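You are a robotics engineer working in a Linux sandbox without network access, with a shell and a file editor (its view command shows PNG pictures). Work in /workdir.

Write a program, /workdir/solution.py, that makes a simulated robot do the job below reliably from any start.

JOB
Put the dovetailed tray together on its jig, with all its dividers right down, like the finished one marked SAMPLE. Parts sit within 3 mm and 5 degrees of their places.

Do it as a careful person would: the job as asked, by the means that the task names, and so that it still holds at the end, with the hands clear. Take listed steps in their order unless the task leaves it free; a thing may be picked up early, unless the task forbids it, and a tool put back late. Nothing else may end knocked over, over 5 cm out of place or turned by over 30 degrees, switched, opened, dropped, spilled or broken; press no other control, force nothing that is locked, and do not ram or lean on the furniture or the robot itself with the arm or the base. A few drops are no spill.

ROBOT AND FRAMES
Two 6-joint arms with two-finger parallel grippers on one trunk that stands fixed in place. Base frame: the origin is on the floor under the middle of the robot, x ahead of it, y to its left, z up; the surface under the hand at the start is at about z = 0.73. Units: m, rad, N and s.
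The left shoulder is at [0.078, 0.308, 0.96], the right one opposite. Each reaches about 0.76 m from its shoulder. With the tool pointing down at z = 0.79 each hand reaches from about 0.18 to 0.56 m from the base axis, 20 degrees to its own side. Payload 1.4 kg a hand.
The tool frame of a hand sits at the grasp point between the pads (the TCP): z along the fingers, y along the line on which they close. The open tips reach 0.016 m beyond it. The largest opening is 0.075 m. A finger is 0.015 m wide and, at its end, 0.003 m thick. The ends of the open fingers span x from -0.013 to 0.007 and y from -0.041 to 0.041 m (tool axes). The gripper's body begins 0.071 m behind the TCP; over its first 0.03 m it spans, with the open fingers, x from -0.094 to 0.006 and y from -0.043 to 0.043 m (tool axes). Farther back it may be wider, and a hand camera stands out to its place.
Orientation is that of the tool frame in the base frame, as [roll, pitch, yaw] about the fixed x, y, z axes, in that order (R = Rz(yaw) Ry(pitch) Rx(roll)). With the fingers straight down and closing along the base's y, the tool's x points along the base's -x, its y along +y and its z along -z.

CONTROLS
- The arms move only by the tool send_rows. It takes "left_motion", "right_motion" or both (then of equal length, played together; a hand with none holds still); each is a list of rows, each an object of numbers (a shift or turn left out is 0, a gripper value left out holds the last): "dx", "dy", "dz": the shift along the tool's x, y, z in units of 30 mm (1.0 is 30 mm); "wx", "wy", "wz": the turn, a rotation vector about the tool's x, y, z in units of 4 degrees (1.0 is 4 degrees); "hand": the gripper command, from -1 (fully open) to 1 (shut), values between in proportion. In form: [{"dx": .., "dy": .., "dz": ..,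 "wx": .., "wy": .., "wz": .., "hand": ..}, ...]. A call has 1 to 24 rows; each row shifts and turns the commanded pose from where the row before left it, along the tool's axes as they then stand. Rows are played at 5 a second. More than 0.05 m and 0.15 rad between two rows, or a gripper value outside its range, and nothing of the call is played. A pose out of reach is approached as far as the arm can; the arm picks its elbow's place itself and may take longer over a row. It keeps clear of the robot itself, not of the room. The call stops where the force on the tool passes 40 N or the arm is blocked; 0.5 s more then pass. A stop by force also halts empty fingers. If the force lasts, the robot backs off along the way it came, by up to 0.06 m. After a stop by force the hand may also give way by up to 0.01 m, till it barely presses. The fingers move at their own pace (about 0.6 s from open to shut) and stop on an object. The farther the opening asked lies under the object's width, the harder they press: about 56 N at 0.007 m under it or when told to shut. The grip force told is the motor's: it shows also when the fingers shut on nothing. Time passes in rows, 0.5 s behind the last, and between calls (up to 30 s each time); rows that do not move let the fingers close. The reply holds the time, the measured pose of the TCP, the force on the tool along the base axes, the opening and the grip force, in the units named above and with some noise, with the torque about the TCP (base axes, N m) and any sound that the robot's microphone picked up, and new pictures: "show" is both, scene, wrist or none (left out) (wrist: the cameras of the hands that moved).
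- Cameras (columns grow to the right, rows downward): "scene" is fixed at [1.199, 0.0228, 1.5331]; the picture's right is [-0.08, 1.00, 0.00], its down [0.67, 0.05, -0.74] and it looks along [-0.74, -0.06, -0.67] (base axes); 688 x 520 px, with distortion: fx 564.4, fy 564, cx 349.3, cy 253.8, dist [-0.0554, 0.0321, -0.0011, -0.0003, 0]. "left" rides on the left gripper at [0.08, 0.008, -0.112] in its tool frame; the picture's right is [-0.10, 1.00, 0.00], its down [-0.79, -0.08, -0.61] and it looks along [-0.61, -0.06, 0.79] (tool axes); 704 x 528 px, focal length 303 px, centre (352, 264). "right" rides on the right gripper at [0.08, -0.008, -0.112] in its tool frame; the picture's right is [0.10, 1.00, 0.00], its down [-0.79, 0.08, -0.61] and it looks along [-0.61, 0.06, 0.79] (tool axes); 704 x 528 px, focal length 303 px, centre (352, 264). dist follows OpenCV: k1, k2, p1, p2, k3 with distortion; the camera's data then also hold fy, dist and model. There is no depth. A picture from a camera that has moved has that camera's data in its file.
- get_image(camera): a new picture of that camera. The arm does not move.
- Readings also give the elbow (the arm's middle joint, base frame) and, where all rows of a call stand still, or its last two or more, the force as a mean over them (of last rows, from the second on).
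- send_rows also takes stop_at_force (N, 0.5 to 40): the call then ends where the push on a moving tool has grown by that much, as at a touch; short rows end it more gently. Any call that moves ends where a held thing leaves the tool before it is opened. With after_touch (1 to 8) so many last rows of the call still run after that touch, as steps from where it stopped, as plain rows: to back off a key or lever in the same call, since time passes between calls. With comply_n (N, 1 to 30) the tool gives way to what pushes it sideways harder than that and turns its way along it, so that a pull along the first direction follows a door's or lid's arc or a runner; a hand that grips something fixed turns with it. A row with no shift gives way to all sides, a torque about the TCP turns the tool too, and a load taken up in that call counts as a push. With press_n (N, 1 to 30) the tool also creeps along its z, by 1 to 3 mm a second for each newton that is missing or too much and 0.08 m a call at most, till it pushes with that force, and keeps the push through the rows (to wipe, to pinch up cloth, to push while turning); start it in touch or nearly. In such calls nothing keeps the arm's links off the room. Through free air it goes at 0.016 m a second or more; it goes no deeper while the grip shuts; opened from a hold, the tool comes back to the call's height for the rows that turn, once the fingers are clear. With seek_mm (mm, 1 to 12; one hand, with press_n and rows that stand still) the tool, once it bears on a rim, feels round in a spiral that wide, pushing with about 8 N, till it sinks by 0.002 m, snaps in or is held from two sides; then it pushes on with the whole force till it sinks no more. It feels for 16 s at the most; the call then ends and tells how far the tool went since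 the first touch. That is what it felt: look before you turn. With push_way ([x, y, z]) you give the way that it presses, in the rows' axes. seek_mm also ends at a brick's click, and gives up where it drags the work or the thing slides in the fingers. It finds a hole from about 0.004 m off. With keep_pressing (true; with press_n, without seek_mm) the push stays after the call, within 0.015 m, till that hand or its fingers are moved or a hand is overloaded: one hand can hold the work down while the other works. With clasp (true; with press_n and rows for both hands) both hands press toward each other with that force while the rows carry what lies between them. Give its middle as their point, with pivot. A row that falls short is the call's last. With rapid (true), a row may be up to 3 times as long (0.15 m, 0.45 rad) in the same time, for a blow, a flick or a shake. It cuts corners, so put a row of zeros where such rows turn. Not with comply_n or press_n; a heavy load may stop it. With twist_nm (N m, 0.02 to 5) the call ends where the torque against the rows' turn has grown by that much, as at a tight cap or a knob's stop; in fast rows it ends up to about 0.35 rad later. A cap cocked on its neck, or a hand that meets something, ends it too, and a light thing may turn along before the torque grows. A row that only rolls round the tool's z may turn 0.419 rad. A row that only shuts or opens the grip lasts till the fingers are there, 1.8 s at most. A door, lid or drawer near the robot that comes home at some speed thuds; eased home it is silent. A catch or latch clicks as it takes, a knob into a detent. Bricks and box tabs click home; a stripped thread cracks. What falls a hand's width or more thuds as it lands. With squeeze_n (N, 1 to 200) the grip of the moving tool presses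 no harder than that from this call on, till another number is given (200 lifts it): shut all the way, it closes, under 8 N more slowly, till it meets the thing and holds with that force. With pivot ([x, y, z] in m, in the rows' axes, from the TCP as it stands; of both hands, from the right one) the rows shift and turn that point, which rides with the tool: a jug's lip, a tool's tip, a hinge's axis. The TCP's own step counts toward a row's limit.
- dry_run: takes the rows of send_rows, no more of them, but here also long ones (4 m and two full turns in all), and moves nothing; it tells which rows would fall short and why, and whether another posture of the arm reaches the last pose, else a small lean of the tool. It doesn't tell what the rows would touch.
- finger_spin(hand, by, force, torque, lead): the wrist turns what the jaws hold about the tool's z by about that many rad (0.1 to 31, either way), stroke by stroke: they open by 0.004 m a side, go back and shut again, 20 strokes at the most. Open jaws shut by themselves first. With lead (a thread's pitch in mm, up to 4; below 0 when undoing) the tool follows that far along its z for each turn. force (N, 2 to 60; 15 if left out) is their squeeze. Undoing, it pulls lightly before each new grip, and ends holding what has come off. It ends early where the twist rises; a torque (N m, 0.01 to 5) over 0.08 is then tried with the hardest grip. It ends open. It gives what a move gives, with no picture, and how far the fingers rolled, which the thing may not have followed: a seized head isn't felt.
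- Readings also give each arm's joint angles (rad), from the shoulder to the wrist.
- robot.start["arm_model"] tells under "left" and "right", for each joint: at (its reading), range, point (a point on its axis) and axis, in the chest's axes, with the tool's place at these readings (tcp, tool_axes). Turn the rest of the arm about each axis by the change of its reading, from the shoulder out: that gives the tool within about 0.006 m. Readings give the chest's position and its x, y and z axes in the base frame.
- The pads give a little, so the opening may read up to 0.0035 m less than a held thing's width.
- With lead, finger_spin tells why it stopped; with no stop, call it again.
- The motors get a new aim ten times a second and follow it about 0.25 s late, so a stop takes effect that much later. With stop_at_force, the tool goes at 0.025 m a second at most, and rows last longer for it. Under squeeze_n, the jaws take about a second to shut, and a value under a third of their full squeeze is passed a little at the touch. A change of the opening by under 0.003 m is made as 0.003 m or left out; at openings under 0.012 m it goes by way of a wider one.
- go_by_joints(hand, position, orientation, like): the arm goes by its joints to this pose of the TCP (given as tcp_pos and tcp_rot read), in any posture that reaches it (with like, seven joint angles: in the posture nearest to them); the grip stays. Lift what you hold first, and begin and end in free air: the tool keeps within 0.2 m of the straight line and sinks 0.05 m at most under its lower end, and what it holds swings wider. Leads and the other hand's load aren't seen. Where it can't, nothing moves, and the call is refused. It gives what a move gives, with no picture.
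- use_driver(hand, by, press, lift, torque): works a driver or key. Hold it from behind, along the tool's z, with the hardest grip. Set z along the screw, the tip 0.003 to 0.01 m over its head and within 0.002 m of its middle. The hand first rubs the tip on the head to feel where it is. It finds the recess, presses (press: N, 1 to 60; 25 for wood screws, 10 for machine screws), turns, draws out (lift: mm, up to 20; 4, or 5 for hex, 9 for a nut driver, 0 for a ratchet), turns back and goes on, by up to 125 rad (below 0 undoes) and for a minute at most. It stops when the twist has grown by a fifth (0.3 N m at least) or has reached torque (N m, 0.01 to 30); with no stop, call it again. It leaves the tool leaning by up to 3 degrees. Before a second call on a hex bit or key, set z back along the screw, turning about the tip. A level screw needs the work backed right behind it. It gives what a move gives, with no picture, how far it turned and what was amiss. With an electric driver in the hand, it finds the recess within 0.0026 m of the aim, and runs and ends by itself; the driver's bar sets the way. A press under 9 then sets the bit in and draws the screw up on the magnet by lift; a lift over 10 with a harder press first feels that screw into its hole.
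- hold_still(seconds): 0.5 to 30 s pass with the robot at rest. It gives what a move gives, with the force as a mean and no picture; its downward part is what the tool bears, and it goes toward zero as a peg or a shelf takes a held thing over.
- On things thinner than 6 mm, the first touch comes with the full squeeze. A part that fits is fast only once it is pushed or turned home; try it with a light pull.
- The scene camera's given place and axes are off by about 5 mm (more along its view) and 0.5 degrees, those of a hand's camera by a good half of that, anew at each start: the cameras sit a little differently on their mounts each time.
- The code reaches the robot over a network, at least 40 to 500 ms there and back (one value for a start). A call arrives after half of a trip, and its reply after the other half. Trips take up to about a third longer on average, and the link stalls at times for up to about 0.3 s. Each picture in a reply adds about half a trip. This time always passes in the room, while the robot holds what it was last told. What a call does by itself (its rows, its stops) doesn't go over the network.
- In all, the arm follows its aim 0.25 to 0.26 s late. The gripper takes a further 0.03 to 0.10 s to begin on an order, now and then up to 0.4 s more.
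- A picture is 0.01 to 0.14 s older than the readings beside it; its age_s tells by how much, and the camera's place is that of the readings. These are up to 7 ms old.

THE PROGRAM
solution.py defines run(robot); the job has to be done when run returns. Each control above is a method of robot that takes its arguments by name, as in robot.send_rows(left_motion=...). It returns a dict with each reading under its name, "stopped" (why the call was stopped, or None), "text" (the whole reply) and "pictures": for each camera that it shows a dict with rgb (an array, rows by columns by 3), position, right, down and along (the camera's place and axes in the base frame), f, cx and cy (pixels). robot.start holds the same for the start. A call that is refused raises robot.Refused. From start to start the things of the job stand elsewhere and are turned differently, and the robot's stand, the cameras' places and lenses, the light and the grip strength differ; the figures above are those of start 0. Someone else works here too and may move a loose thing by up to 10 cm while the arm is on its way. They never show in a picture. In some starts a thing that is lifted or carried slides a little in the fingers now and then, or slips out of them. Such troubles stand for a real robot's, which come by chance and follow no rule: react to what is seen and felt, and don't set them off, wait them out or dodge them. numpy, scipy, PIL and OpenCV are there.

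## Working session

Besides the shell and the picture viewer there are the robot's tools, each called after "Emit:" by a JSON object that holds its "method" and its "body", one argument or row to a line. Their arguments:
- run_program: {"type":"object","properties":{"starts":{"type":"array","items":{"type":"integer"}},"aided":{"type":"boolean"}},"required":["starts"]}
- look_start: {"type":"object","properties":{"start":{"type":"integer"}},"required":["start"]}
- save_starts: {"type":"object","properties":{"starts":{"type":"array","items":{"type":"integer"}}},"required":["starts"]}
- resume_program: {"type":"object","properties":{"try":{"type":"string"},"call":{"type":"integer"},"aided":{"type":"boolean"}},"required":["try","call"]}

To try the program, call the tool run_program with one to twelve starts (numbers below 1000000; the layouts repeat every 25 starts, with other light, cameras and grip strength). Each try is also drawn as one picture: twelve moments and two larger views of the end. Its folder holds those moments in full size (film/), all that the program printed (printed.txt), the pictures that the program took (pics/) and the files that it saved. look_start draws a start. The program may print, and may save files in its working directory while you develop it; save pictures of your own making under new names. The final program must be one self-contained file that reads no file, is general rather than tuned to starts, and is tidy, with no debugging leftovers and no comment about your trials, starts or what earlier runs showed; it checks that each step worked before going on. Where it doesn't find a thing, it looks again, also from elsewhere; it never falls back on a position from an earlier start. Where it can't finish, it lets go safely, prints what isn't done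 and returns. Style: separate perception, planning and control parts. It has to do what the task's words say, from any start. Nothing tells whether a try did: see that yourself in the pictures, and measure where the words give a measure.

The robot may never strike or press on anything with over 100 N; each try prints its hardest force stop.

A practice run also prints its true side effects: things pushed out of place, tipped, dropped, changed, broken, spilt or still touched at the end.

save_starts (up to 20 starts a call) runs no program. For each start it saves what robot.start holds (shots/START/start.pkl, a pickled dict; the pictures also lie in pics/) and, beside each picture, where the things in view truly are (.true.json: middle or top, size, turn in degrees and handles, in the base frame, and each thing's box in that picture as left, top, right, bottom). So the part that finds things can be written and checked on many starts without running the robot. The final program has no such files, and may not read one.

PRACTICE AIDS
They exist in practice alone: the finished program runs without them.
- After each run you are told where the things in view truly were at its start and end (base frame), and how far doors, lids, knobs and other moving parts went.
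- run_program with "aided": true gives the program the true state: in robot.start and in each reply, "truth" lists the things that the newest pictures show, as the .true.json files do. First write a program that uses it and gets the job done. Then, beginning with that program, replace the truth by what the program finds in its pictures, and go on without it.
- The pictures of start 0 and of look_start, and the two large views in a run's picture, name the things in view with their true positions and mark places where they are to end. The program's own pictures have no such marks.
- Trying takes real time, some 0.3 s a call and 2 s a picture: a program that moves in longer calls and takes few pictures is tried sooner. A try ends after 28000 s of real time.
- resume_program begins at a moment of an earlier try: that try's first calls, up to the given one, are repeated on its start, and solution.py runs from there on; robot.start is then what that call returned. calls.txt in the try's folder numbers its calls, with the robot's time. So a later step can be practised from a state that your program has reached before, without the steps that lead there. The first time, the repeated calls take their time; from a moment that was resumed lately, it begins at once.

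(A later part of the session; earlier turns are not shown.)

```bash
cd /workdir; cat src/e_world.py
```

```text
from d_kinematics import *


# ============================================================================
# Perception: what is where
# ============================================================================

TABLE_HEIGHT = 0.73
TRAVEL_HEIGHT = 82 * MM  # over the board, for the lowest point of a hand or its load
GOOD, FAIR, POOR = 0.7, 0.5, 0.4  # shares of the predicted edges that a picture bears out

# How closely a part keeps to where it is expected ...
IN_RACK = spread((2, 0.5, 0.2), (2, 0.3, 0.5))
IN_SEAT = spread((0.3, 0.3, 0.1), (0.5, 0.1, 0.15))
IN_HAND = spread((0.6, 0.4, 0.6), (0.6, 0.4, 0.3))
STANDING = spread((4, 4, 0.3), (1, 0.2, 3))
UNSURE = spread((5, 5, 5), (5, 3, 4))
# ... and how far off it is looked for when it isn't there.
SLID = spread((15, 0.4, 15), (0.5, 15, 0.3))
STUCK = spread((0.3, 0.3, 44), (1, 8, 0.2))
TIPPED = spread((0.3, 0.3, 8), (15, 3, 0.2))
STRAYED = spread((10, 10, 20), (15, 8, 6))
BERTHED = spread((25, 6, 3), (6, 3, 6))  # how far off a berth a part still counts as standing there

Candidate = namedtuple("Candidate", "merit support pose")


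class Part(Frame):
    """A loose part, expected at `rest` within `play`. One that is lost has no parent and keeps its last pose."""

    def __init__(self, kind, local, parent):
        super().__init__(local, parent, kind.shape)
        self.kind, self.seat = kind, None
        self.rest, self.play = local, IN_RACK

    def expect(self, parent, play, rest=None):
        self.attach(parent)
        self.rest, self.play = self.local if rest is None else rest, play

    def hold(self, tool):
        """Expects the part to stay in a hand."""
        self.attach(tool)
        self.expect(tool, UNSURE if edgewise(self.local) else IN_HAND, between_pads(self.local))


class Hand:
    """The camera of a hand, and the tool and its solids as that camera sees them."""

    def __init__(self, start, name):
        self.camera = Frame(camera_pose(start["pictures"][name]))
        self.tool = Frame(inverse(self.camera.local) @ read_tool(start, name), self.camera)
        self.nominal = self.tool.local
        self.fingers = [Frame(np.eye(4), self.tool, shape) for shape in FINGER_SHAPES]
        carriages = [Frame(np.eye(4), finger, shape) for finger, shape in zip(self.fingers, CARRIAGE_SHAPES)]
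        self.solids = self.fingers + carriages + [Frame(np.eye(4), self.tool, PALM_SHAPE)]
        self.held = None
        self.sightings = 0

    def move(self, tool, opening):
        self.camera.local = tool @ inverse(self.tool.local)
        for finger, sign in zip(self.fingers, (1, -1)):
            finger.local = shift(y=sign * opening / 2)


def edgewise(local):
    """Whether a part at a pose in a hand is held by its edges instead of its faces."""
    return abs(local[1, 2]) > abs(local[1, 1])


def between_pads(local):
    """The pose nearest to a held part's that lies flat between the pads, if it is held by its faces."""
    if edgewise(local):
        return local
    along = unit(local[:3, 0] * (1, 0, 1))
    through = np.array([0.0, math.copysign(1, local[1, 1]), 0.0])
    return pose(local[:3, 3] * (1, 0, 1), np.column_stack([along, through, np.cross(along, through)]))


def upright(place, height=None):
    """The upright pose nearest to one, at its own or at another height."""
    return shift(*place[:2, 3], place[2, 3] if height is None else height) @ spin(z=heading(place))


class World:
    """The jig, its parts and the two hands, kept up to date from pictures."""

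    def __init__(self, start):
        self.jig = Frame(shift(0.5, 0, TABLE_HEIGHT + BOARD_HEIGHT))
        self.bottom = Frame(np.eye(4), self.jig, BOTTOM_SHAPE)
        self.fixtures = [Frame(np.eye(4), self.jig, shape) for shape in JIG_SHAPES] + [self.bottom]
        self.parts = [Part(kind, slot, self.jig) for kind, slot in SLOTS]
        self.hands = {name: Hand(start, name) for name in HANDS}
        self.scene_camera = Frame(camera_pose(start["pictures"]["scene"]))
        self.overseen = False  # whether the scene camera has found the jig

    def resting(self, but=None):
        return self.fixtures + [part for part in self.parts if part.rides_on(self.jig) and part is not but]

    def bodies(self):
        solids = [solid for hand in self.hands.values() for solid in hand.solids]
        return self.fixtures + [part for part in self.parts if part.parent] + solids

    def ceiling(self):
        """The height above which a hand and its load clear everything on the table."""
        tops = [apply(part.world, part.shape.corners)[:, 2].max() - self.jig.world[2, 3] if part.parent else 0.11
                for part in self.parts if part.rides_on(self.jig) or not part.parent]
        return self.jig.world[2, 3] + max(TRAVEL_HEIGHT, max(tops) + 14 * MM)

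    def seated(self, name):
        return next((part for part in self.parts if part.seat and part.seat.name == name), None)

    def vacant(self):
        return [seat for seat in SEATS if not self.seated(seat.name)]

    def pinned(self, part):
        """Whether parts of a later kind already hold a part in its seat."""
        later = SEATS[[seat.kind for seat in SEATS].index(part.kind):]
        return bool(part.seat) and any(self.seated(seat.name) for seat in later if seat.kind is not part.kind)

    def lose(self, part):
        """Gives up knowing where a part is, unless a hand or later parts hold it."""
        if part.rides_on(self.jig) and not self.pinned(part):
            part.seat = None
            part.attach(None)

    def berthed(self, part):
        place = inverse(self.jig.world) @ part.world
        return any((np.abs(offset(berth.spot, place)) < BERTHED).all() for berth in berths(part.kind))

    def strays(self):
        """The parts that lie about, the highest first."""
        found = [part for part in self.parts if part.rides_on(self.jig) and not part.seat and not self.berthed(part)]
        return sorted(found, key=lambda part: -apply(part.world, part.shape.corners)[:, 2].mean())

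    def in_seat_frame(self, part, seat):
        return inverse(self.bottom.world @ seat.spot) @ part.world

    def awaits(self, seat, part):
        """Whether a seat is due to be filled, and a stray part is already in its mouth the right way round."""
        due = not self.seated(seat.name) and seat.kind is self.vacant()[0].kind
        if not due or part.kind is not seat.kind or part.seat or not part.parent:
            return False
        upper = shift(z=0.7 * part.kind.height)
        place = inverse(upper) @ self.in_seat_frame(part, seat) @ upper
        near = (np.abs(place[:3, 3]) < (5 * MM, 5 * MM, seat.kind.sink - 4 * MM)).all()
        return near and place[2, 2] > 0.95 and (place[0, 0] > 0 or part.kind.reversible)

    def seat_pose(self, seat):
        """Where a seat is, given how the parts that form it stand."""
        if not seat.hosts:
            return self.bottom.world @ seat.spot
        mouths = []
        for name, sign in zip(seat.hosts, (-1, 1)):
            host = self.seated(name)
            mouth = apply(seat.spot, (sign * seat.kind.length / 2, 0, seat.kind.sink))
            mouths.append(apply(host.local @ inverse(host.seat.spot), mouth))
        middle, along = (mouths[0] + mouths[1]) / 2, mouths[1] - mouths[0]
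        return self.bottom.world @ shift(middle[0], middle[1], FLOOR) @ spin(z=math.atan2(along[1], along[0]))

    def find_jig(self, picture, camera, camera_spread):
        """Searches a picture for the jig; True if it is found."""
        view, guess, given = View(picture, camera), self.jig.local, camera.local
        things, bodies = self.resting(), self.bodies()
        span = spread((150, 200, 15), (0, 0, 20)) + camera_spread
        best = (FAIR, guess, given)
        for move in search(view, view.outline(bodies, things), guess, span, tries=30000, keep=4):
            level = upright(move @ guess, TABLE_HEIGHT + BOARD_HEIGHT)
            self.jig.local, camera.local = level, level @ inverse(move @ guess) @ given
            beliefs = {self.jig: (level, spread((50, 50, 1), (0.05, 0.05, 10))), camera: (given, camera_spread)}
            support = fit([view], bodies, beliefs, (8, 6, 4, 3, 2, 2), things).support(*things)
            if support > best[0]:
                best = (support, self.jig.local, camera.local)
        dev.say(f"  find jig {best[0]:.2f}", best[1][:3, 3].round(4), round(heading(best[1]), 4))  #DEV
        _, self.jig.local, camera.local = best
        return best[0] > FAIR

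    def oversee(self, picture):
        """Finds the jig in a picture of the scene camera, if it shows it."""
        self.overseen = self.find_jig(picture, self.scene_camera, spread(5, 0.5))
        return self.overseen

    def learn_mount(self, name, picture):
        """Finds from the fingers' outline how the camera sits on its hand; False if they don't stand out."""
        hand = self.hands[name]
        view = View(picture, hand.camera)
        beliefs = {hand.tool: (hand.nominal, spread(3, 0.3))}
        evidence = fit([view], self.bodies(), beliefs, (14, 12, 10, 8, 6, 4, 3, 2, 2), only=hand.fingers)
        dev.seen(name, [view], evidence, "mount")  #DEV
        if evidence.support(*hand.fingers) < GOOD:
            hand.tool.local = hand.nominal
        return hand.tool.local is not hand.nominal

    def _locate_hand(self, view, name, doubted):
        """Fits a hand's camera to the jig, what rests on it, and a part held out to it; False if they don't show."""
        hand, other = self.hands[name], self.hands[OTHER[name]]
        bodies, expected = self.bodies(), hand.camera.local
        marks = self.resting() + ([other.held, *other.fingers] if other.held else [])

        def fit_from(guess, reaches):
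            hand.camera.local = guess
            evidence = fit([view], bodies, {hand.camera: (expected, spread(10, 3))}, reaches, marks)
            return evidence.support(*marks) * evidence.amount(*marks) ** 0.2, evidence, hand.camera.local

        fits = [fit_from(expected, (8, 5, 3))]
        if fits[0][1].support(*marks) < GOOD and doubted in marks:
            marks.remove(doubted)
            fits = [fit_from(expected, (8, 5, 3))]
        if fits[0][1].support(*marks) < GOOD or hand.sightings < 2:
            hand.camera.local = expected
            wrist = hand.tool.world @ shift(-0.04, 0, -0.2)
            span = spread(12, 8) if hand.sightings < 2 else spread(8, 3)
            fits += [fit_from(inverse(move) @ expected, (7, 5, 3, 2))
                     for move in search(view, view.outline(bodies, marks), wrist, span, tries=8000, keep=3)]
        _, evidence, found = max(fits, key=lambda candidate: candidate[0])
        seen = evidence.support(*marks) > POOR and evidence.amount(*marks) > 25
        hand.camera.local = found if seen else expected
        hand.sightings += seen
        if not seen: dev.seen("", [view], evidence, "lost")  #DEV
        return seen

    def _sightings(self, views, part, place, pivot, span):
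        """Local poses within a span of a place at which one of the pictures seems to show a part."""
        part.put(place)
        return [inverse(part.parent.world) @ move @ place for view in views
                for move in search(view, view.outline(self.bodies(), [part]), pivot, span, keep=2)]

    def _weigh(self, views, part, guess, belief, reaches=(5, 3, 2)):
        """Fits a part from a guess at its local pose."""
        part.local = guess
        evidence = fit(views, self.bodies(), {part: belief}, reaches, [part])
        return Candidate(evidence.merit(part), evidence.support(part), part.local)

    def _review_place(self, views, part, span):
        """Keeps a resting part where it is expected, unless the pictures clearly show it elsewhere within a span."""
        play, place = np.minimum(span, UNSURE), part.parent.world @ part.rest
        guesses = [part.rest @ nudge(np.clip(offset(part.rest, part.local), -span, span))]
        kept = self._weigh(views, part, part.rest, (part.rest, part.play), (4, 3, 2))
        if kept.support < GOOD:
            guesses += self._sightings(views, part, place, place, span)
        best = max((self._weigh(views, part, guess, (guess, play)) for guess in guesses), key=lambda other: other.merit)
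        dev.say(f"    review {kept.merit:.1f}/{kept.support:.2f} other {best.merit:.1f}/{best.support:.2f} {dev.vec(offset(kept.pose, best.pose))}")  #DEV
        part.local = kept.pose
        if best.merit > kept.merit + 0.08 * (abs(kept.merit) + 30) and best.support > POOR:
            dev.say("  !! moved", dev.vec(offset(part.rest, best.pose)))  #DEV
            part.local = best.pose
            part.expect(part.parent, play)

    def _review_hold(self, views, part, span):
        """Follows a part that has slid in the fingers; the farther it has, the better the pictures must show it."""
        play, last = np.minimum(span, UNSURE), part.local

        def credit(candidate):
            slide = (offset(last, candidate.pose) / spread(1, 1)).reshape(2, 3)
            return candidate.support - min(0.2, 0.02 + 0.005 * np.linalg.norm(slide, axis=1).sum())

        guesses = [last, shift(z=4 * MM) @ last] + self._sightings(views, part, part.world, part.parent.world, span)
        kept = self._weigh(views, part, last, (part.rest, part.play), (4, 3, 2))
        best = max((self._weigh(views, part, guess, (between_pads(guess), play)) for guess in guesses), key=credit)
        dev.say(f"    hold {kept.merit:.1f}/{kept.support:.2f} other {best.merit:.1f}/{best.support:.2f} {dev.vec(offset(kept.pose, best.pose))}")  #DEV
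        part.local = kept.pose
        if credit(best) > kept.support and best.support > POOR:
            dev.say("  !! moved", dev.vec(offset(part.rest, best.pose)))  #DEV
            part.local = best.pose
            part.hold(part.parent)

    def keepsake(self, name, picture):
        """A view from where a hand's camera stands now, to be used after the hand has moved on."""
        hand = self.hands[name]
        solids = [Frame(solid.world, None, solid.shape) for solid in hand.solids]
        return View(picture, Frame(hand.camera.world), foreground=solids)

    def seek(self, part, views, failures):
        """Looks in several views for a lost part, however it lies; each failure widens the search."""
        kind, others = part.kind, self.resting()
        middle, last = shift(z=kind.height / 2), part.world
        clues = [Clues(view, others, np.r_[last[:2, 3], TABLE_HEIGHT + 0.05]) for view in views]

        def weigh(place, reaches):
            part.put(place)
            evidence = fit(views, others + [part], {part: (part.local, spread(8, 12))}, reaches, [part])
            solid = [(part.shape, part.world)]
            gap = min(clearance(solid, others), lowest(solid) - TABLE_HEIGHT)
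            doubt = 6 * max(0.0, abs(gap) / MM - 1.5)  # it neither floats nor lies inside something
            return Candidate(evidence.merit(part) - doubt, evidence.support(part), part.world)

        def best(candidates, count):
            return sorted(candidates, key=lambda candidate: -candidate.merit)[:count]

        half = np.array([kind.length, kind.thickness, kind.height]) / 2
        places = [place @ inverse(middle) for place in search_plank(clues, last, half, TABLE_HEIGHT, 1.7 ** failures)]
        found = [weigh(place, (6, 4)) for place in [last] + places]
        dev.say("    first", [f"{m:.0f}/{s:.2f}" for m, s, _ in best(found, 16)])  #DEV
        flips = [middle @ spin(*axis) @ inverse(middle) for axis in np.eye(4)[:, :3] * math.pi]
        found = [weigh(place @ flip, (5, 3, 2)) for _, _, place in best(found, 4) for flip in flips]
        dev.say("    flips", [f"{m:.0f}/{s:.2f}" for m, s, _ in found])  #DEV
        merit, support, place = weigh(best(found, 1)[0].pose, (4, 3, 2, 2))
        dev.say(f"  !! seek {part.kind.name} {merit:.1f}/{support:.2f}", dev.vec(offset(last, place)))  #DEV
        dev.sought(self, part, views, others, globals())  #DEV
        if merit > 40 and support > max(FAIR, GOOD - 0.1 * failures):
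            part.put(place @ flips[1] if kind is END and place[2, 2] < 0 else place)
            part.expect(self.bottom, UNSURE)
        else:
            part.put(last)

    def track(self, name, picture, overview=None, doubted=None, span=STRAYED):
        """Updates a hand's true pose and the parts in view; None if the picture doesn't show the jig.

        An overview from the scene camera adds a second sight of the held part, or of a doubted one,
        which is looked for within a span.
        """
        hand = self.hands[name]
        views, expected = [View(picture, hand.camera)], hand.camera.local
        if not self._locate_hand(views[0], name, doubted):
            return None
        part = doubted or hand.held
        if overview and self.overseen:
            views.append(View(overview, self.scene_camera, 3.0, [part]))
        if doubted and doubted.rides_on(self.jig):
            self._review_place(views, part, span)
        elif overview:
            self._review_hold(views, part, span if doubted or edgewise(part.local) else SLID)
        beliefs = {part: (part.rest, part.play) for part in self.parts if part.parent}
        beliefs[self.bottom] = (np.eye(4), spread((0.5, 0.5, 0.05), (0.03, 0.03, 0.2)))
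        beliefs[hand.camera] = (expected, spread(10, 3))
        evidence = fit(views, self.bodies(), beliefs, (3, 2, 2))
        dev.seen(name, views, evidence, "")  #DEV
        return evidence
```

```bash
cd /workdir; cat src/f_plan.py
```

```text
from e_world import *


# ============================================================================
# Planning: grasps, set-downs and routes
# ============================================================================

JAW_ROOM = 20 * MM      # how much wider than a part the fingers open round it
RELEASE_ROOM = 14 * MM  # and to let it go
STANDOFF = 45 * MM      # from how far they come straight in
HALTS = (STANDOFF, 22 * MM)
FINGERTIP = np.array([-2, 0, 16]) * MM
UP = np.array([0.0, 0.0, 1.0])
HOME = {hand: shift(0.3, y, 0.9) @ spin(y=math.pi) for hand, y in zip(HANDS, (0.42, -0.42))}

# The tool's pose in a part's frame, the jaws' opening, and the side from which they come, in that frame too.
Grasp = namedtuple("Grasp", "tool opening away cost")
# A place for a part, its lean there, and how far above that it is let go.
Stop = namedtuple("Stop", "pose lean short cost", defaults=(0.0, 0.0, 0.0))
Leg = namedtuple("Leg", "hand grasp stop cost")


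def backed_off(grasp, distance=STANDOFF):
    return shift(*grasp.away * distance) @ grasp.tool


def manner(hand, grasp):
    """What grips that are much alike have in common."""
    return hand, *np.round(grasp.tool[:3, :3].ravel() * 0.9), round(grasp.tool[0, 3] / 0.04)


def overhang(kind, along):
    """Cost of gripping a part away from its middle."""
    return along ** 2 * kind.length * kind.thickness * 1e5


def slant(tool):
    """Cost of a tool's pointing other than straight down."""
    return 2 * (1 + tool[2, 2]) ** 2


def grasps(kind):
    """Pinches on the two faces, along the top edge and tilted within the part's plane."""
    found = []
    for along in (0, -36, -44, 41, -76, -86):
        if abs(along) * MM > kind.length / 2 - 15 * MM:
            continue
        for facing, tilt, depth in itertools.product((0, math.pi), range(-14, 43, 7), (13, 9)):
            tool = spin(z=facing) @ shift(along * MM, 0, kind.height - depth * MM) @ spin(y=math.pi - tilt * DEG)
            cost = overhang(kind, along * MM) + ((tilt - 14) / 30) ** 2
            cost += 0.3 * (depth < 13) + 0.5 * (along > 0) + 1.5 * (tilt > 35)
            found.append(Grasp(tool @ shift(x=3 * MM), kind.thickness + JAW_ROOM, UP, cost))
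    return found


def any_grasps(kind):
    """All ways to take a fallen part: by its faces from any edge, or by its long edges from either face."""
    end, middle, found = kind.length / 2, kind.height / 2, []
    entries = [(shift(sign * end, 0, middle) @ spin(y=sign * math.pi / 2), False) for sign in (-1, 1)]
    for along, quarter in itertools.product((0, -40 * MM, 40 * MM, 20 * MM - end, end - 20 * MM), range(4)):
        surface = shift(z=kind.thickness / 2 if quarter % 2 else middle)
        entries.append((shift(along, 0, middle) @ spin(x=quarter * math.pi / 2) @ surface, quarter % 2))
    jaws = ((JAW_ROOM, 0.0, 0.0), (10 * MM, 0.0, 0.7), (12 * MM, 3.5 * MM, 1.2), (12 * MM, -3.5 * MM, 1.2))
    for (entry, edgewise), facing, tilt, (room, aside, tightness), shallow in itertools.product(
            entries, (0, math.pi), range(-28, 43, 14), jaws, range(3)):
        depth = (kind.thickness + 6 * MM, kind.thickness, 0.7 * kind.thickness) if edgewise else np.r_[27, 18, 11] * MM
        tool = entry @ spin(z=facing) @ shift(0, aside, -depth[shallow]) @ spin(y=math.pi - tilt * DEG)
        cost = overhang(kind, entry[0, 3]) / 2 + ((tilt - 7) / 35) ** 2 + tightness + 0.5 * shallow ** 2
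        width = kind.height if edgewise else kind.thickness
        found.append(Grasp(tool @ shift(*-FINGERTIP), width + room, entry[:3, 2], cost))
    return found


def meeting_poses(kind, point):
    """Poses of a part about a point in the air, at which it may pass from hand to hand."""
    return [shift(*point) @ spin(z=yaw * DEG) @ spin(y=pitch * DEG) @ spin(x=roll * DEG) @ shift(z=-kind.height / 2)
            for yaw in range(0, 360, 30) for pitch in (0, -30, 30) for roll in range(0, 360, 30)]


def arrival(stop):
    """The pose in which a part is let go at a stop."""
    return stop.pose @ shift(z=stop.short - SIDE.sink) @ spin(x=stop.lean) @ shift(z=SIDE.sink)


class Planner:
    """Chooses which part goes to a seat, and by which hands and grasps."""

    def __init__(self, world, calibrations):
        self.world, self.calibrations = world, calibrations
        self.mishaps = Counter()  # of each hand, and of each manner of gripping, at the present step

    @contextlib.contextmanager
    def trying(self, choice):
        """Counts a mishap against a choice, unless the step that rests on it runs to its end."""
        self.mishaps[choice] += 1
        yield
        self.mishaps[choice] -= 1

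    def strain(self, hand, tool, exact=False):
        """Cost of working at a pose and above it: it grows toward the end of the arm's reach."""
        calibration = self.calibrations[hand]
        model, least = calibration if exact else calibration.kinematics, 1.0
        for lift in (0.0, 0.06):
            least = min(least, calibration.kinematics.margin(model.inverse(shift(z=lift) @ tool)))
            if least < (0.06 if exact else 0.02):
                return math.inf
        return 40 * max(0.0, 0.28 - least) ** 2 / max(0.5, min(1.0, least / 0.15))

    def _crowding(self, part, tool, opening):
        """Cost of the nearness of a hand to the table and to things other than a part."""
        solids = gripper_solids(tool, opening)
        gap = min(clearance(solids, self.world.resting(but=part)), lowest(solids) - TABLE_HEIGHT)
        return math.inf if gap < 2 * MM else max(0.0, 5 - gap / MM) / 4

    def _effort(self, hand, part, tool):
        """Cost of having a hand round a part at a pose of the tool: its strain, and its nearness to other things."""
        cost = self.strain(hand, tool, exact=True)
        return cost if cost == math.inf else cost + self._crowding(part, tool, part.kind.thickness + JAW_ROOM)

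    def best_leg(self, part, start, stops, tries=12):
        """The cheapest way to carry a part from a pose to one of some stops in one grip, or None."""
        rough = []
        for hand, grasp in itertools.product(HANDS, grasps(part.kind)):
            cost = self.mishaps[hand] + grasp.cost + self.strain(hand, start @ grasp.tool)
            if cost < math.inf:
                rough += [Leg(hand, grasp, stop, cost + stop.cost + self.strain(hand, arrival(stop) @ grasp.tool))
                          for stop in stops]
        best, checked = None, 0
        for leg in sorted(rough, key=lambda leg: leg.cost):
            if leg.cost == math.inf or checked >= tries or (best and leg.cost > best.cost + 0.5):
                break
            cost = self.mishaps[leg.hand] + leg.grasp.cost + leg.stop.cost
            for place in (start, arrival(leg.stop)):
                if cost < math.inf:
                    cost += self._effort(leg.hand, part, place @ leg.grasp.tool)
            if cost < math.inf:
                checked += 1
                if not best or cost < best.cost:
                    best = leg._replace(cost=cost)
        return best

    def stops_at(self, seat):
        """The ways to leave a part in a seat; a side that is hard to reach may go in leaning toward the robot."""
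        place = self.world.seat_pose(seat)
        if seat.kind is SIDE:
            toward_robot = -math.copysign(1, place[:2, 1] @ -place[:2, 3])
            return [Stop(place, toward_robot * degrees * DEG, short * MM, (degrees / 6) ** 2)
                    for degrees, short in ((0, 0), (3, 0), (6, 0), (9, 2), (12, 3.5), (15, 4.5))]
        return [Stop(place @ spin(z=flip), 0.0, short * MM, short / 20)
                for flip in ((0, math.pi) if seat.kind.reversible else (0,)) for short in (0, 8, 16)]

    def free_berths(self, part):
        """The berths in which a part would touch nothing but what it stands on."""
        others = [body for body in self.world.resting(but=part) if body is not self.world.bottom]
        loose = [body for body in others if body in self.world.parts]
        return [berth for berth in berths(part.kind) if 3.5 * MM < clearance(
            [(part.shape, self.world.jig.world @ berth.spot)], loose if berth.depth else others)]

    def route(self, seat, parts):
        """The part for a seat and the legs that take it there, or None."""
        stops, routes = self.stops_at(seat), []
        for part in parts:
            leg = self.best_leg(part, part.world, stops)
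            if leg:
                routes.append((leg.cost, part, [leg]))
        if min((route[0] for route in routes), default=math.inf) > 4:
            for berth in [berth for berth in self.free_berths(parts[0]) if not berth.depth and berth.cost < 2]:
                place = self.world.jig.world @ berth.spot
                second = self.best_leg(parts[0], place, stops, tries=4)
                for part in parts if second else ():
                    first = self.best_leg(part, part.world, [Stop(place, cost=berth.cost)], tries=4)
                    if first:
                        routes.append((2 + first.cost + second.cost, part, [first, second]))
        return min(routes, key=lambda route: route[0])[1:] if routes else None

    def refuges(self, hand, part, tool):
        """Free berths where a hand can stand a part, the best first, given its tool's pose in the part's frame."""
        found = []
        for berth in self.free_berths(part) if tool[2, 2] < -0.5 else ():
            place = self.world.jig.world @ berth.spot @ tool
            looking_back = 1 + place[0, 0]
            found.append((berth.cost + 2 * looking_back + self._effort(hand, part, place), berth))
        return [berth for cost, berth in sorted(found, key=lambda refuge: refuge[0]) if cost < math.inf]

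    def _pass_clear(self, hand, kind, place, held, grasp):
        """Whether the other hand can come to take a part held out at a place, and this one then leave."""
        for mover, moving, standing in ((OTHER[hand], grasp, held), (hand, held, grasp)):
            model = self.calibrations[mover].kinematics
            tools = [place @ backed_off(moving, share * STANDOFF) for share in (0, 0.5, 1)]
            tools += map(model.forward, np.linspace(model.inverse(tools[-1]), model.inverse(HOME[mover]), 16)[1:8])
            others = [Frame(at, None, shape) for shape, at in gripper_solids(place @ standing.tool, standing.opening)]
            for i, tool in enumerate(tools):
                obstacles = others + [Frame(place, None, kind.shape)] * (i > 1)
                if clearance(gripper_solids(tool, moving.opening), obstacles, 20 * MM) < (7 if i < 3 else 15) * MM:
                    return False
        return True

    def hand_over(self, hand, part, held, twice=False):
        """The leg by which the other hand best takes a held part, so as to stand it up or, `twice`, to pass it back."""
        kind, taker, side = part.kind, OTHER[hand], 1 if hand == "left" else -1
        offers = [grasp for grasp in any_grasps(kind) if grasp.cost < 1.2 and abs(grasp.away[1]) > 0.5] if twice \
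            else [grasp for grasp in grasps(kind) if grasp.cost < 1.5]
        body = [Frame(at, None, shape) for shape, at in gripper_solids(held.tool, held.opening)]
        offers = [grasp for grasp in offers if clearance(gripper_solids(grasp.tool, grasp.opening), body) > 7 * MM]
        legs = []
        for place in meeting_poses(kind, (0.42, self.world.jig.world[1, 3] / 2, self.world.ceiling() + 0.11)):
            tool = place @ held.tool
            cost = self.strain(hand, tool) + slant(tool) if tool[2, 2] < 0.1 else math.inf
            for grasp in offers if cost < 3 else ():
                other = place @ grasp.tool
                if other[2, 2] < 0.1 and side * (other[1, 2] - tool[1, 2]) > 0.6:
                    taking = grasp.cost + self.mishaps[manner(taker, grasp)] + self.strain(taker, other) + slant(other)
                    legs.append(Leg(taker, grasp, Stop(place), cost + taking))
        tried = []
        for leg in sorted(legs, key=lambda leg: leg.cost)[:40]:
            promising = leg.cost < 8 and id(leg.grasp) not in tried
            if promising and self._pass_clear(hand, kind, leg.stop.pose, held, leg.grasp):
                if self.hand_over(taker, part, leg.grasp) if twice else self.refuges(taker, part, leg.grasp.tool):
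                    return leg
                tried.append(id(leg.grasp))
        return None

    def rescue(self, part):
        """The leg by which a hand best picks up a fallen part, or None."""
        legs, place = [], part.world
        for grasp in any_grasps(part.kind):
            tool = place @ grasp.tool
            if tool[2, 2] < -0.3 and place[2, :3] @ grasp.away > 0.2:
                costs = [grasp.cost + slant(tool) + self.strain(hand, tool) for hand in HANDS]
                if min(costs) < math.inf:
                    room = max(self._crowding(part, place @ backed_off(grasp, distance), grasp.opening)
                               for distance in (2.5 * MM, 20 * MM, STANDOFF))
                    legs += [Leg(hand, grasp, None, cost + room) for hand, cost in zip(HANDS, costs)]
        best, tried = None, set()
        for leg in sorted(legs, key=lambda leg: leg.cost):
            if leg.cost == math.inf or best and leg.cost > best.cost:
                break
            way = manner(leg.hand, leg.grasp)
            if way not in tried and self.strain(leg.hand, place @ leg.grasp.tool, exact=True) < math.inf:
                tried.add(way)
                cost = leg.cost + 1.5 * self.mishaps[way] + self._onward(leg.hand, part, leg.grasp)
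                if cost < (best.cost if best else math.inf):
                    best = leg._replace(cost=cost)
        dev.say("    rescue legs", sum(leg.cost < math.inf for leg in legs), "tried", len(tried))  #DEV
        return best

    def _onward(self, hand, part, grasp):
        """Cost of standing a part up once it is held in some way."""
        if self.refuges(hand, part, grasp.tool):
            return 0.0
        for cost, twice in ((1.0, False), (4.0, True)):
            leg = self.hand_over(hand, part, grasp, twice)
            if leg:
                return cost + leg.cost / 2
        return math.inf

    def pressure_point(self, part):
        """The hand that best presses on a part's top edge, and its tool's pose in the part's frame."""
        choices = []
        for hand, grasp, lean in itertools.product(HANDS, grasps(part.kind), (0, -15, 15, -30, 30)):
            tip = shift(grasp.tool[0, 3], 0, part.kind.height) @ spin(x=lean * DEG)
            tool = tip @ pose(rotation=grasp.tool[:3, :3]) @ shift(*-FINGERTIP)
            cost = grasp.cost + (lean / 20) ** 2
            if cost < min((choice[0] for choice in choices), default=math.inf):
                choices.append((cost + self.strain(hand, part.world @ tool, exact=True), hand, tool))
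        return min(choices, key=lambda choice: choice[0])[1:]

    def lookout(self, hand, point, yaw=0.0, tilt=15 * DEG):
        """A pose of the tool, as near as the arm gets, from which a hand's camera overlooks a point."""
        x, y, _ = point - self.calibrations[hand].kinematics.points[SWING]
        facing = shift(*point[:2], TABLE_HEIGHT + 0.15) @ spin(z=math.atan2(y, x))
        for back in np.arange(0.0, 0.3, 0.02):
            tool = facing @ shift(x=-0.08 - back) @ spin(z=yaw) @ spin(y=math.pi - tilt - 1.5 * back)
            if self.strain(hand, tool, exact=True) < 1:
                break
        return tool
```

```bash
cd /workdir; cat src/a_geom.py src/b_model.py
```

```text
"""Assembles the dovetailed tray on its jig: sides, ends, long dividers, short dividers.

Perception fits models of the jig, the parts and the fingers to the edges in each picture.
Planning picks, for every part, the arms, grasps and set-downs that carry it to its seat.
Control steers the soft arms by what the hand cameras see and checks every step.
After a step that fails, the parts are all looked for, and any that has fallen is picked up and stood up again.
"""
import contextlib
import itertools
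import math
from collections import Counter, namedtuple

import cv2
import numpy as np
from scipy.spatial import ConvexHull
from scipy.spatial.transform import Rotation
import sys; sys.path.insert(0, '/workdir/dev'); import devlog as dev  #DEV

MM = 0.001
DEG = math.pi / 180
HANDS = ("left", "right")
OTHER = dict(zip(HANDS, reversed(HANDS)))


# ============================================================================
# Rigid transforms
# ============================================================================

def turn(vector):
    """Rotation matrix of a rotation vector."""
    return cv2.Rodrigues(np.asarray(vector, float))[0]


def rotvec(rotation):
    return Rotation.from_matrix(rotation).as_rotvec()


def pose(position=(0, 0, 0), rotation=None):
    out = np.eye(4)
    out[:3, 3] = position
    if rotation is not None:
        out[:3, :3] = rotation
    return out


def shift(x=0.0, y=0.0, z=0.0):
    return pose((x, y, z))


def spin(x=0.0, y=0.0, z=0.0):
    return pose(rotation=turn((x, y, z)))


def inverse(t):
    return pose(-t[:3, :3].T @ t[:3, 3], t[:3, :3].T)


def apply(t, points):
    return np.asarray(points) @ t[:3, :3].T + t[:3, 3]


def nudge(step):
    """Pose of a six-vector: shift, then rotation vector."""
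    return pose(step[:3], turn(step[3:]))


def offset(a, b):
    """Six-vector that leads from pose a to pose b, in the axes of a."""
    d = inverse(a) @ b
    return np.r_[d[:3, 3], rotvec(d[:3, :3])]


def blend(a, b, share):
    return a @ nudge(offset(a, b) * share)


def spread(mm, degrees):
    """Six-vector from lengths in mm and angles in degrees, each one number or three."""
    return np.r_[np.broadcast_to(mm, 3) * MM, np.broadcast_to(degrees, 3) * DEG]


def heading(t):
    return math.atan2(t[1, 0], t[0, 0])


def wrapped(angle):
    return (angle + math.pi) % (2 * math.pi) - math.pi


def unit(vector):
    return vector / np.linalg.norm(vector)


class Frame:
    """A pose within a parent frame, with the solid that sits there, if any."""

    def __init__(self, local, parent=None, shape=None):
        self.local, self.parent, self.shape = local, parent, shape

    @property
    def world(self):
        return self.parent.world @ self.local if self.parent else self.local

    def put(self, world):
        self.local = inverse(self.parent.world) @ world if self.parent else world

    def attach(self, parent):
        world = self.world
        self.parent = parent
        self.put(world)

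    def rides_on(self, other):
        return self is other or (self.parent is not None and self.parent.rides_on(other))
from a_geom import *


# ============================================================================
# Models of the jig, the parts and the gripper (drawn in mm)
# ============================================================================

TABLE, BOARD, PLY, OAK, WALNUT, BIRCH, METAL = range(7)
ALBEDO = np.array([[215, 180, 135], [85, 72, 70], [170, 140, 95], [195, 150, 95],
                   [105, 72, 58], [200, 185, 145], [60, 62, 66]], float)
SAMPLE_STEP = 1.2 * MM
OVERLAP = 1.5 * MM  # solids that seem to overlap by more can't both be where they seem


def distinct(rows):
    """Indices of the rows that are not repeats."""
    return np.unique(np.round(rows, 5) + 0.0, axis=0, return_index=True)[1]


class Shape:
    """A solid made of convex pieces, with points sampled along its true edges."""

    def __init__(self, pieces, material, traced=True):
        self.material, self.traced = material, traced
        planes, points, tangents, ranks = [], [], [], []
        pieces = [np.array(piece, float) * MM for piece in pieces]
        for piece in pieces:
            hull = ConvexHull(piece)
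            faces = hull.equations
            planes.append(faces[distinct(faces)])
            for face, neighbours in enumerate(hull.neighbors):
                for corner, other in enumerate(neighbours):
                    a, b = piece[np.delete(hull.simplices[face], corner)]
                    count = int(np.linalg.norm(b - a) / SAMPLE_STEP)
                    if other > face and faces[face, :3] @ faces[other, :3] < 0.99 and count > 1:
                        points.append(a + np.outer((np.arange(count) + 0.5) / count, b - a))
                        tangents.append(np.tile(unit(b - a), (count, 1)))
                        ranks.append(np.arange(count) - count // 2)
        most = max(map(len, planes))
        self.planes = np.array([np.vstack([p] + [p[:1]] * (most - len(p))) for p in planes], np.float32)
        self.corners = np.vstack(pieces)
        self.low, self.high = self.corners.min(0), self.corners.max(0)
        points, tangents, ranks = map(np.concatenate, (points, tangents, ranks))
        keep = np.sort(distinct(points))
        keep = keep[self._creased(points[keep], tangents[keep])]
        self.points, self.tangents, self.ranks = points[keep], tangents[keep], ranks[keep]
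        self.probes = np.vstack([self.points[self.ranks % 4 == 0]] + [piece.mean(0) for piece in pieces])

    def _creased(self, points, tangents):
        """Tells edges of the whole solid from mere seams between its pieces."""
        a = np.cross(tangents, (0.31, 0.57, 0.76))
        a /= np.linalg.norm(a, axis=1)[:, None]
        b = np.cross(tangents, a)
        inside = sum(self.distance(points + 0.05 * MM * (a * math.cos(t) + b * math.sin(t))) < 0
                     for t in np.arange(24) * math.pi / 12)
        return (inside != 12) & (inside != 24)

    def distance(self, points):
        """Lower bound of each point's distance from the solid; below zero inside."""
        heights = points.astype(np.float32) @ self.planes[..., :3].reshape(-1, 3).T + self.planes[..., 3].ravel()
        return heights.reshape(len(points), *self.planes.shape[:2]).max(2).min(1)

    def gap(self, points, enough):
        near = points[((points > self.low - enough) & (points < self.high + enough)).all(1)]
        return min(enough, self.distance(near).min()) if len(near) else enough

    def cast(self, origin, rays):
        """Indices of the rays that may hit, with depth and normal of their first hit."""
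        with np.errstate(all="ignore"):
            a, b = (self.low - origin) / rays, (self.high - origin) / rays
            far = np.maximum(a, b).min(1)
            index = np.flatnonzero((np.minimum(a, b).max(1) <= far) & (far > 0))
            normals = self.planes[..., :3]
            slope = (rays[index].astype(np.float32) @ normals.reshape(-1, 3).T).reshape(-1, *normals.shape[:2])
            crossing = -(normals @ origin.astype(np.float32) + self.planes[..., 3]) / slope
            entries = np.where(slope < 0, crossing, -np.inf)
            depth = entries.max(2)
            depth[(depth > np.where(slope >= 0, crossing, np.inf).min(2)) | (depth <= 0)] = np.inf
        piece, row = depth.argmin(1), np.arange(len(index))
        return index, depth[row, piece], normals[piece, entries[row, piece].argmax(1)]


def box(x0, x1, y0, y1, z0, z1):
    return list(itertools.product((x0, x1), (y0, y1), (z0, z1)))


def prism(outline, z0, z1):
    return [(x, y, z) for x, y in outline for z in (z0, z1)]


def mirrored(pieces):
    return pieces + [[(-x, y, z) for x, y, z in piece] for piece in pieces]


def side_shape():
    half = [box(23.4, 56.6, 3, 7, 0, 48), box(63.4, 80, 3, 7, 0, 48), box(55, 85, -4, 4, -8, 0),
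            prism([(80, -0.3), (80, 7), (100.05, 7), (97.95, -0.3)], 0, 48),
            prism([(120, -0.3), (120, 7), (107.95, 7), (110.05, -0.3)], 0, 48)]
    middle = [box(-120, 120, -7, -0.3, 0, 48), box(-80, 80, -0.3, 3, 0, 48), box(-16.6, 16.6, 3, 7, 0, 48)]
    return Shape(mirrored(half) + middle, OAK)


def end_shape():
    tail = (prism([(63.6, -3.4), (63.6, 3.4), (71, 5.45), (71, -5.45)], 4.4, 43.6)
            + prism([(63.6, -2.2), (63.6, 2.2), (69.5, 4.2), (69.5, -4.2)], 0, 48))
    middle = [box(-63.6, 63.6, -7, 3, 0, 48), box(-18.1, 18.1, 3, 7, 0, 48)]
    return Shape(mirrored([box(24.9, 63.6, 3, 7, 0, 48), tail]) + middle, WALNUT)


def divider_shape(length, slots, web):
    def octagon(x0, x1, z0, z1, cut):
        return [(x0 + cut, z0), (x1 - cut, z0), (x1, z0 + cut), (x1, z1 - cut),
                (x1 - cut, z1), (x0 + cut, z1), (x0, z1 - cut), (x0, z0 + cut)]

    def tooth(x0, x1):
        return ([(x, y, z) for x, z in octagon(x0, x1, 0, 40, 1.6) for y in (-2.5, 2.5)]
                + [(x, y, z) for x, z in octagon(x0 + 0.5, x1 - 0.5, 0.5, 39.5, 1.35) for y in (-3, 3)])

    cuts = [-length / 2] + [slot + wall for slot in slots for wall in (-3.4, 3.4)] + [length / 2]
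    teeth = [tooth(a, b) for a, b in zip(cuts[::2], cuts[1::2])]
    return Shape(teeth + [box(6 - length / 2, length / 2 - 6, -3, 3, *web)], BIRCH)


def bottom_shape():
    half = [box(75.4, 84, -126, 126, 0, 12), box(66.6, 75.4, -126, -85.4, 0, 12),
            box(66.6, 75.4, -54.6, 54.6, 0, 12), box(66.6, 75.4, 85.4, 126, 0, 12)]
    return Shape(mirrored(half) + [box(-66.6, 66.6, -126, 126, 0, 12)], OAK)


def corner_blocks_shape():
    return Shape(mirrored([piece for s in (-1, 1) for piece in (
        box(84.8, 96.4, s * 100.7, s * 138.4, 0, 8), box(58.7, 84.8, s * 126.8, s * 138.4, 0, 8))]), BIRCH)


def rack_shape(rails, y0, y1, slots):
    cuts = [y0] + [y + s * (width + 1.3) / 2 for y, width in slots for s in (-1, 1)] + [y1]
    pieces = [box(x - 6.9, x + 6.9, y0, y1, 0, 10) for x in rails]
    pieces += [box(x - 6.9, x + 6.9, a, b, 10, 23.8) for x in rails for a, b in zip(cuts[::2], cuts[1::2])]
    return Shape(pieces, BIRCH)


# A finger in sections along the tool's z: z, near x, far x, inner y and outer y from the pad's plane.
FINGER = [(16, 0.4, -4, 1.6, 2), (10, 6.3, -4.6, 0.1, 2.8), (0, 5.9, -14.8, 0.1, 4.7), (-20, 7.3, -32, 1.1, 7.7),
          (-40, 6.3, -48, 2, 17.3), (-56, 6.8, -60, 2.9, 23.3), (-66, 3.3, -70, 1.4, 25.5)]


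def finger_shape(sign):
    rings = [[(x, sign * y, z) for x in (near, far) for y in (inner, outer)] for z, near, far, inner, outer in FINGER]
    return Shape([a + b for a, b in zip(rings, rings[1:])], METAL)


FINGER_SHAPES = [finger_shape(1), finger_shape(-1)]
CARRIAGE_SHAPES = [Shape([box(-75, 7, -s * 36, s * 28, -82, -62)], METAL, traced=False) for s in (1, -1)]
PALM_SHAPE = Shape([box(-96, 9, -46, 46, -104, -69), box(-80, 4, -38, 38, -200, -104)], METAL, traced=False)
CAMERA_SHAPE = Shape([box(0, 102, -28, 28, -135, -92)], METAL, traced=False)

# A part's frame: x along it, y through it toward its grooves, z up from its foot.
# It enters its seat at x = -reach and x = reach, and then sinks by `sink`.
Kind = namedtuple("Kind", "name shape length thickness height reach sink weight reversible")
SIDE = Kind("side", side_shape(), *np.array([240, 14, 48, 80, 8]) * MM, 1.1, False)
END = Kind("end", end_shape(), *np.array([142, 14, 48, 68, 48]) * MM, 0.55, False)
LONG = Kind("long divider", divider_shape(201, (-60, -20, 20, 60), (1, 19.5)),
            *np.array([201, 6, 40, 98, 48]) * MM, 0.3, True)
SHORT = Kind("short divider", divider_shape(135, (-21.5, 21.5), (20.5, 39)),
             *np.array([135, 6, 40, 65, 48]) * MM, 0.2, True)

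# The jig's frame: on the board's top, under the middle of the tray's bottom, y along the board.
BOARD_HEIGHT = 20 * MM
FLOOR = 12 * MM
RACK_DEPTH = 13.8 * MM
BOTTOM_SHAPE = bottom_shape()
JIG_SHAPES = [
    Shape([box(-102, 162, -390, 390, -20, 0)], BOARD),
    corner_blocks_shape(),
    rack_shape((5, 55), 185, 355, [(200, 6), (244, 6), (290, 14), (340, 14)]),
    rack_shape((-37, 37), -376, -153, [(-361, 14), (-316, 14), (-276, 6), (-240, 6), (-204, 6), (-168, 6)])]


def spot(x, y, z, degrees):
    return shift(x * MM, y * MM, z * MM) @ spin(z=degrees * DEG)


SLOTS = ([(SIDE, spot(30, y, 10, 0)) for y in (290, 340)] + [(END, spot(0, y, 10, 180)) for y in (-316, -361)]
         + [(LONG, spot(30, y, 10, 0)) for y in (200, 244)]
         + [(SHORT, spot(0, y, 10, 0)) for y in (-168, -204, -240, -276)])

# A seat's hosts are the seats of the parts that hold its two ends; a side is held by the bottom.
Seat = namedtuple("Seat", "name kind spot hosts")
SEATS = [
    Seat("far side", SIDE, spot(71, 0, 12, 90), ()),
    Seat("near side", SIDE, spot(-71, 0, 12, -90), ()),
    Seat("right end", END, spot(0, -104, 12, 0), ("near side", "far side")),
    Seat("left end", END, spot(0, 104, 12, 180), ("far side", "near side")),
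    Seat("far long divider", LONG, spot(21.5, 0, 12, 90), ("right end", "left end")),
    Seat("near long divider", LONG, spot(-21.5, 0, 12, 90), ("right end", "left end")),
] + [Seat(f"short divider {i + 1}", SHORT, spot(0, y, 12, 0), ("near side", "far side"))
     for i, y in enumerate((60, 20, -20, -60))]


# A place where a part stands safely till it is gripped anew, how deep it sinks in there, and a cost.
Berth = namedtuple("Berth", "spot depth cost")


def berths(kind):
    """The racks' slots, places on the tray's bottom, and places on the table before the jig."""
    found = [Berth(slot @ spin(z=flip), RACK_DEPTH, 0.0)
             for fits, slot in SLOTS if fits is kind for flip in (0, math.pi)]
    if kind is SIDE:  # across a near corner of the bottom, with the tenons hanging free
        for sign, degrees, flip in itertools.product((-1, 1), (35, 45, 55, 65), (0, 180)):
            c, s = math.cos(degrees * DEG), math.sin(degrees * DEG)
            place = spot(55 * c - 4 * s - 89, sign * (131 - 55 * s + 4 * c), 12, sign * degrees + flip)
            found.append(Berth(place, 0.0, 1.0))
    for degrees in (60, 90, 120, -60, -90, -120):
        if kind is END:
            found.append(Berth(spot(-10, 0, 12, degrees), 0.0, 1.0))
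        found.append(Berth(spot(-165, 0, -20 - kind.shape.low[2] / MM, degrees), 0.0, 1.5 if kind is END else 20.0))
    return found


def gripper_solids(tool, opening):
    """The solids of a hand, each as (shape, pose)."""
    fingers = [(shape, tool @ shift(y=sign * opening / 2)) for shape, sign in zip(FINGER_SHAPES, (1, -1))]
    return fingers + [(PALM_SHAPE, tool), (CAMERA_SHAPE, tool)]


def clearance(solids, obstacles, enough=8 * MM):
    """Least gap between solids and the shapes of some frames; below zero where they overlap."""
    gap = enough
    for obstacle in obstacles:
        back = inverse(obstacle.world)
        for shape, place in solids:
            relative = back @ place
            gap = obstacle.shape.gap(apply(relative, shape.probes), gap)
            gap = shape.gap(apply(inverse(relative), obstacle.shape.probes), gap)
            if gap < -OVERLAP:
                return gap
    return gap


def lowest(solids):
    return min(apply(place, shape.corners)[:, 2].min() for shape, place in solids)
```

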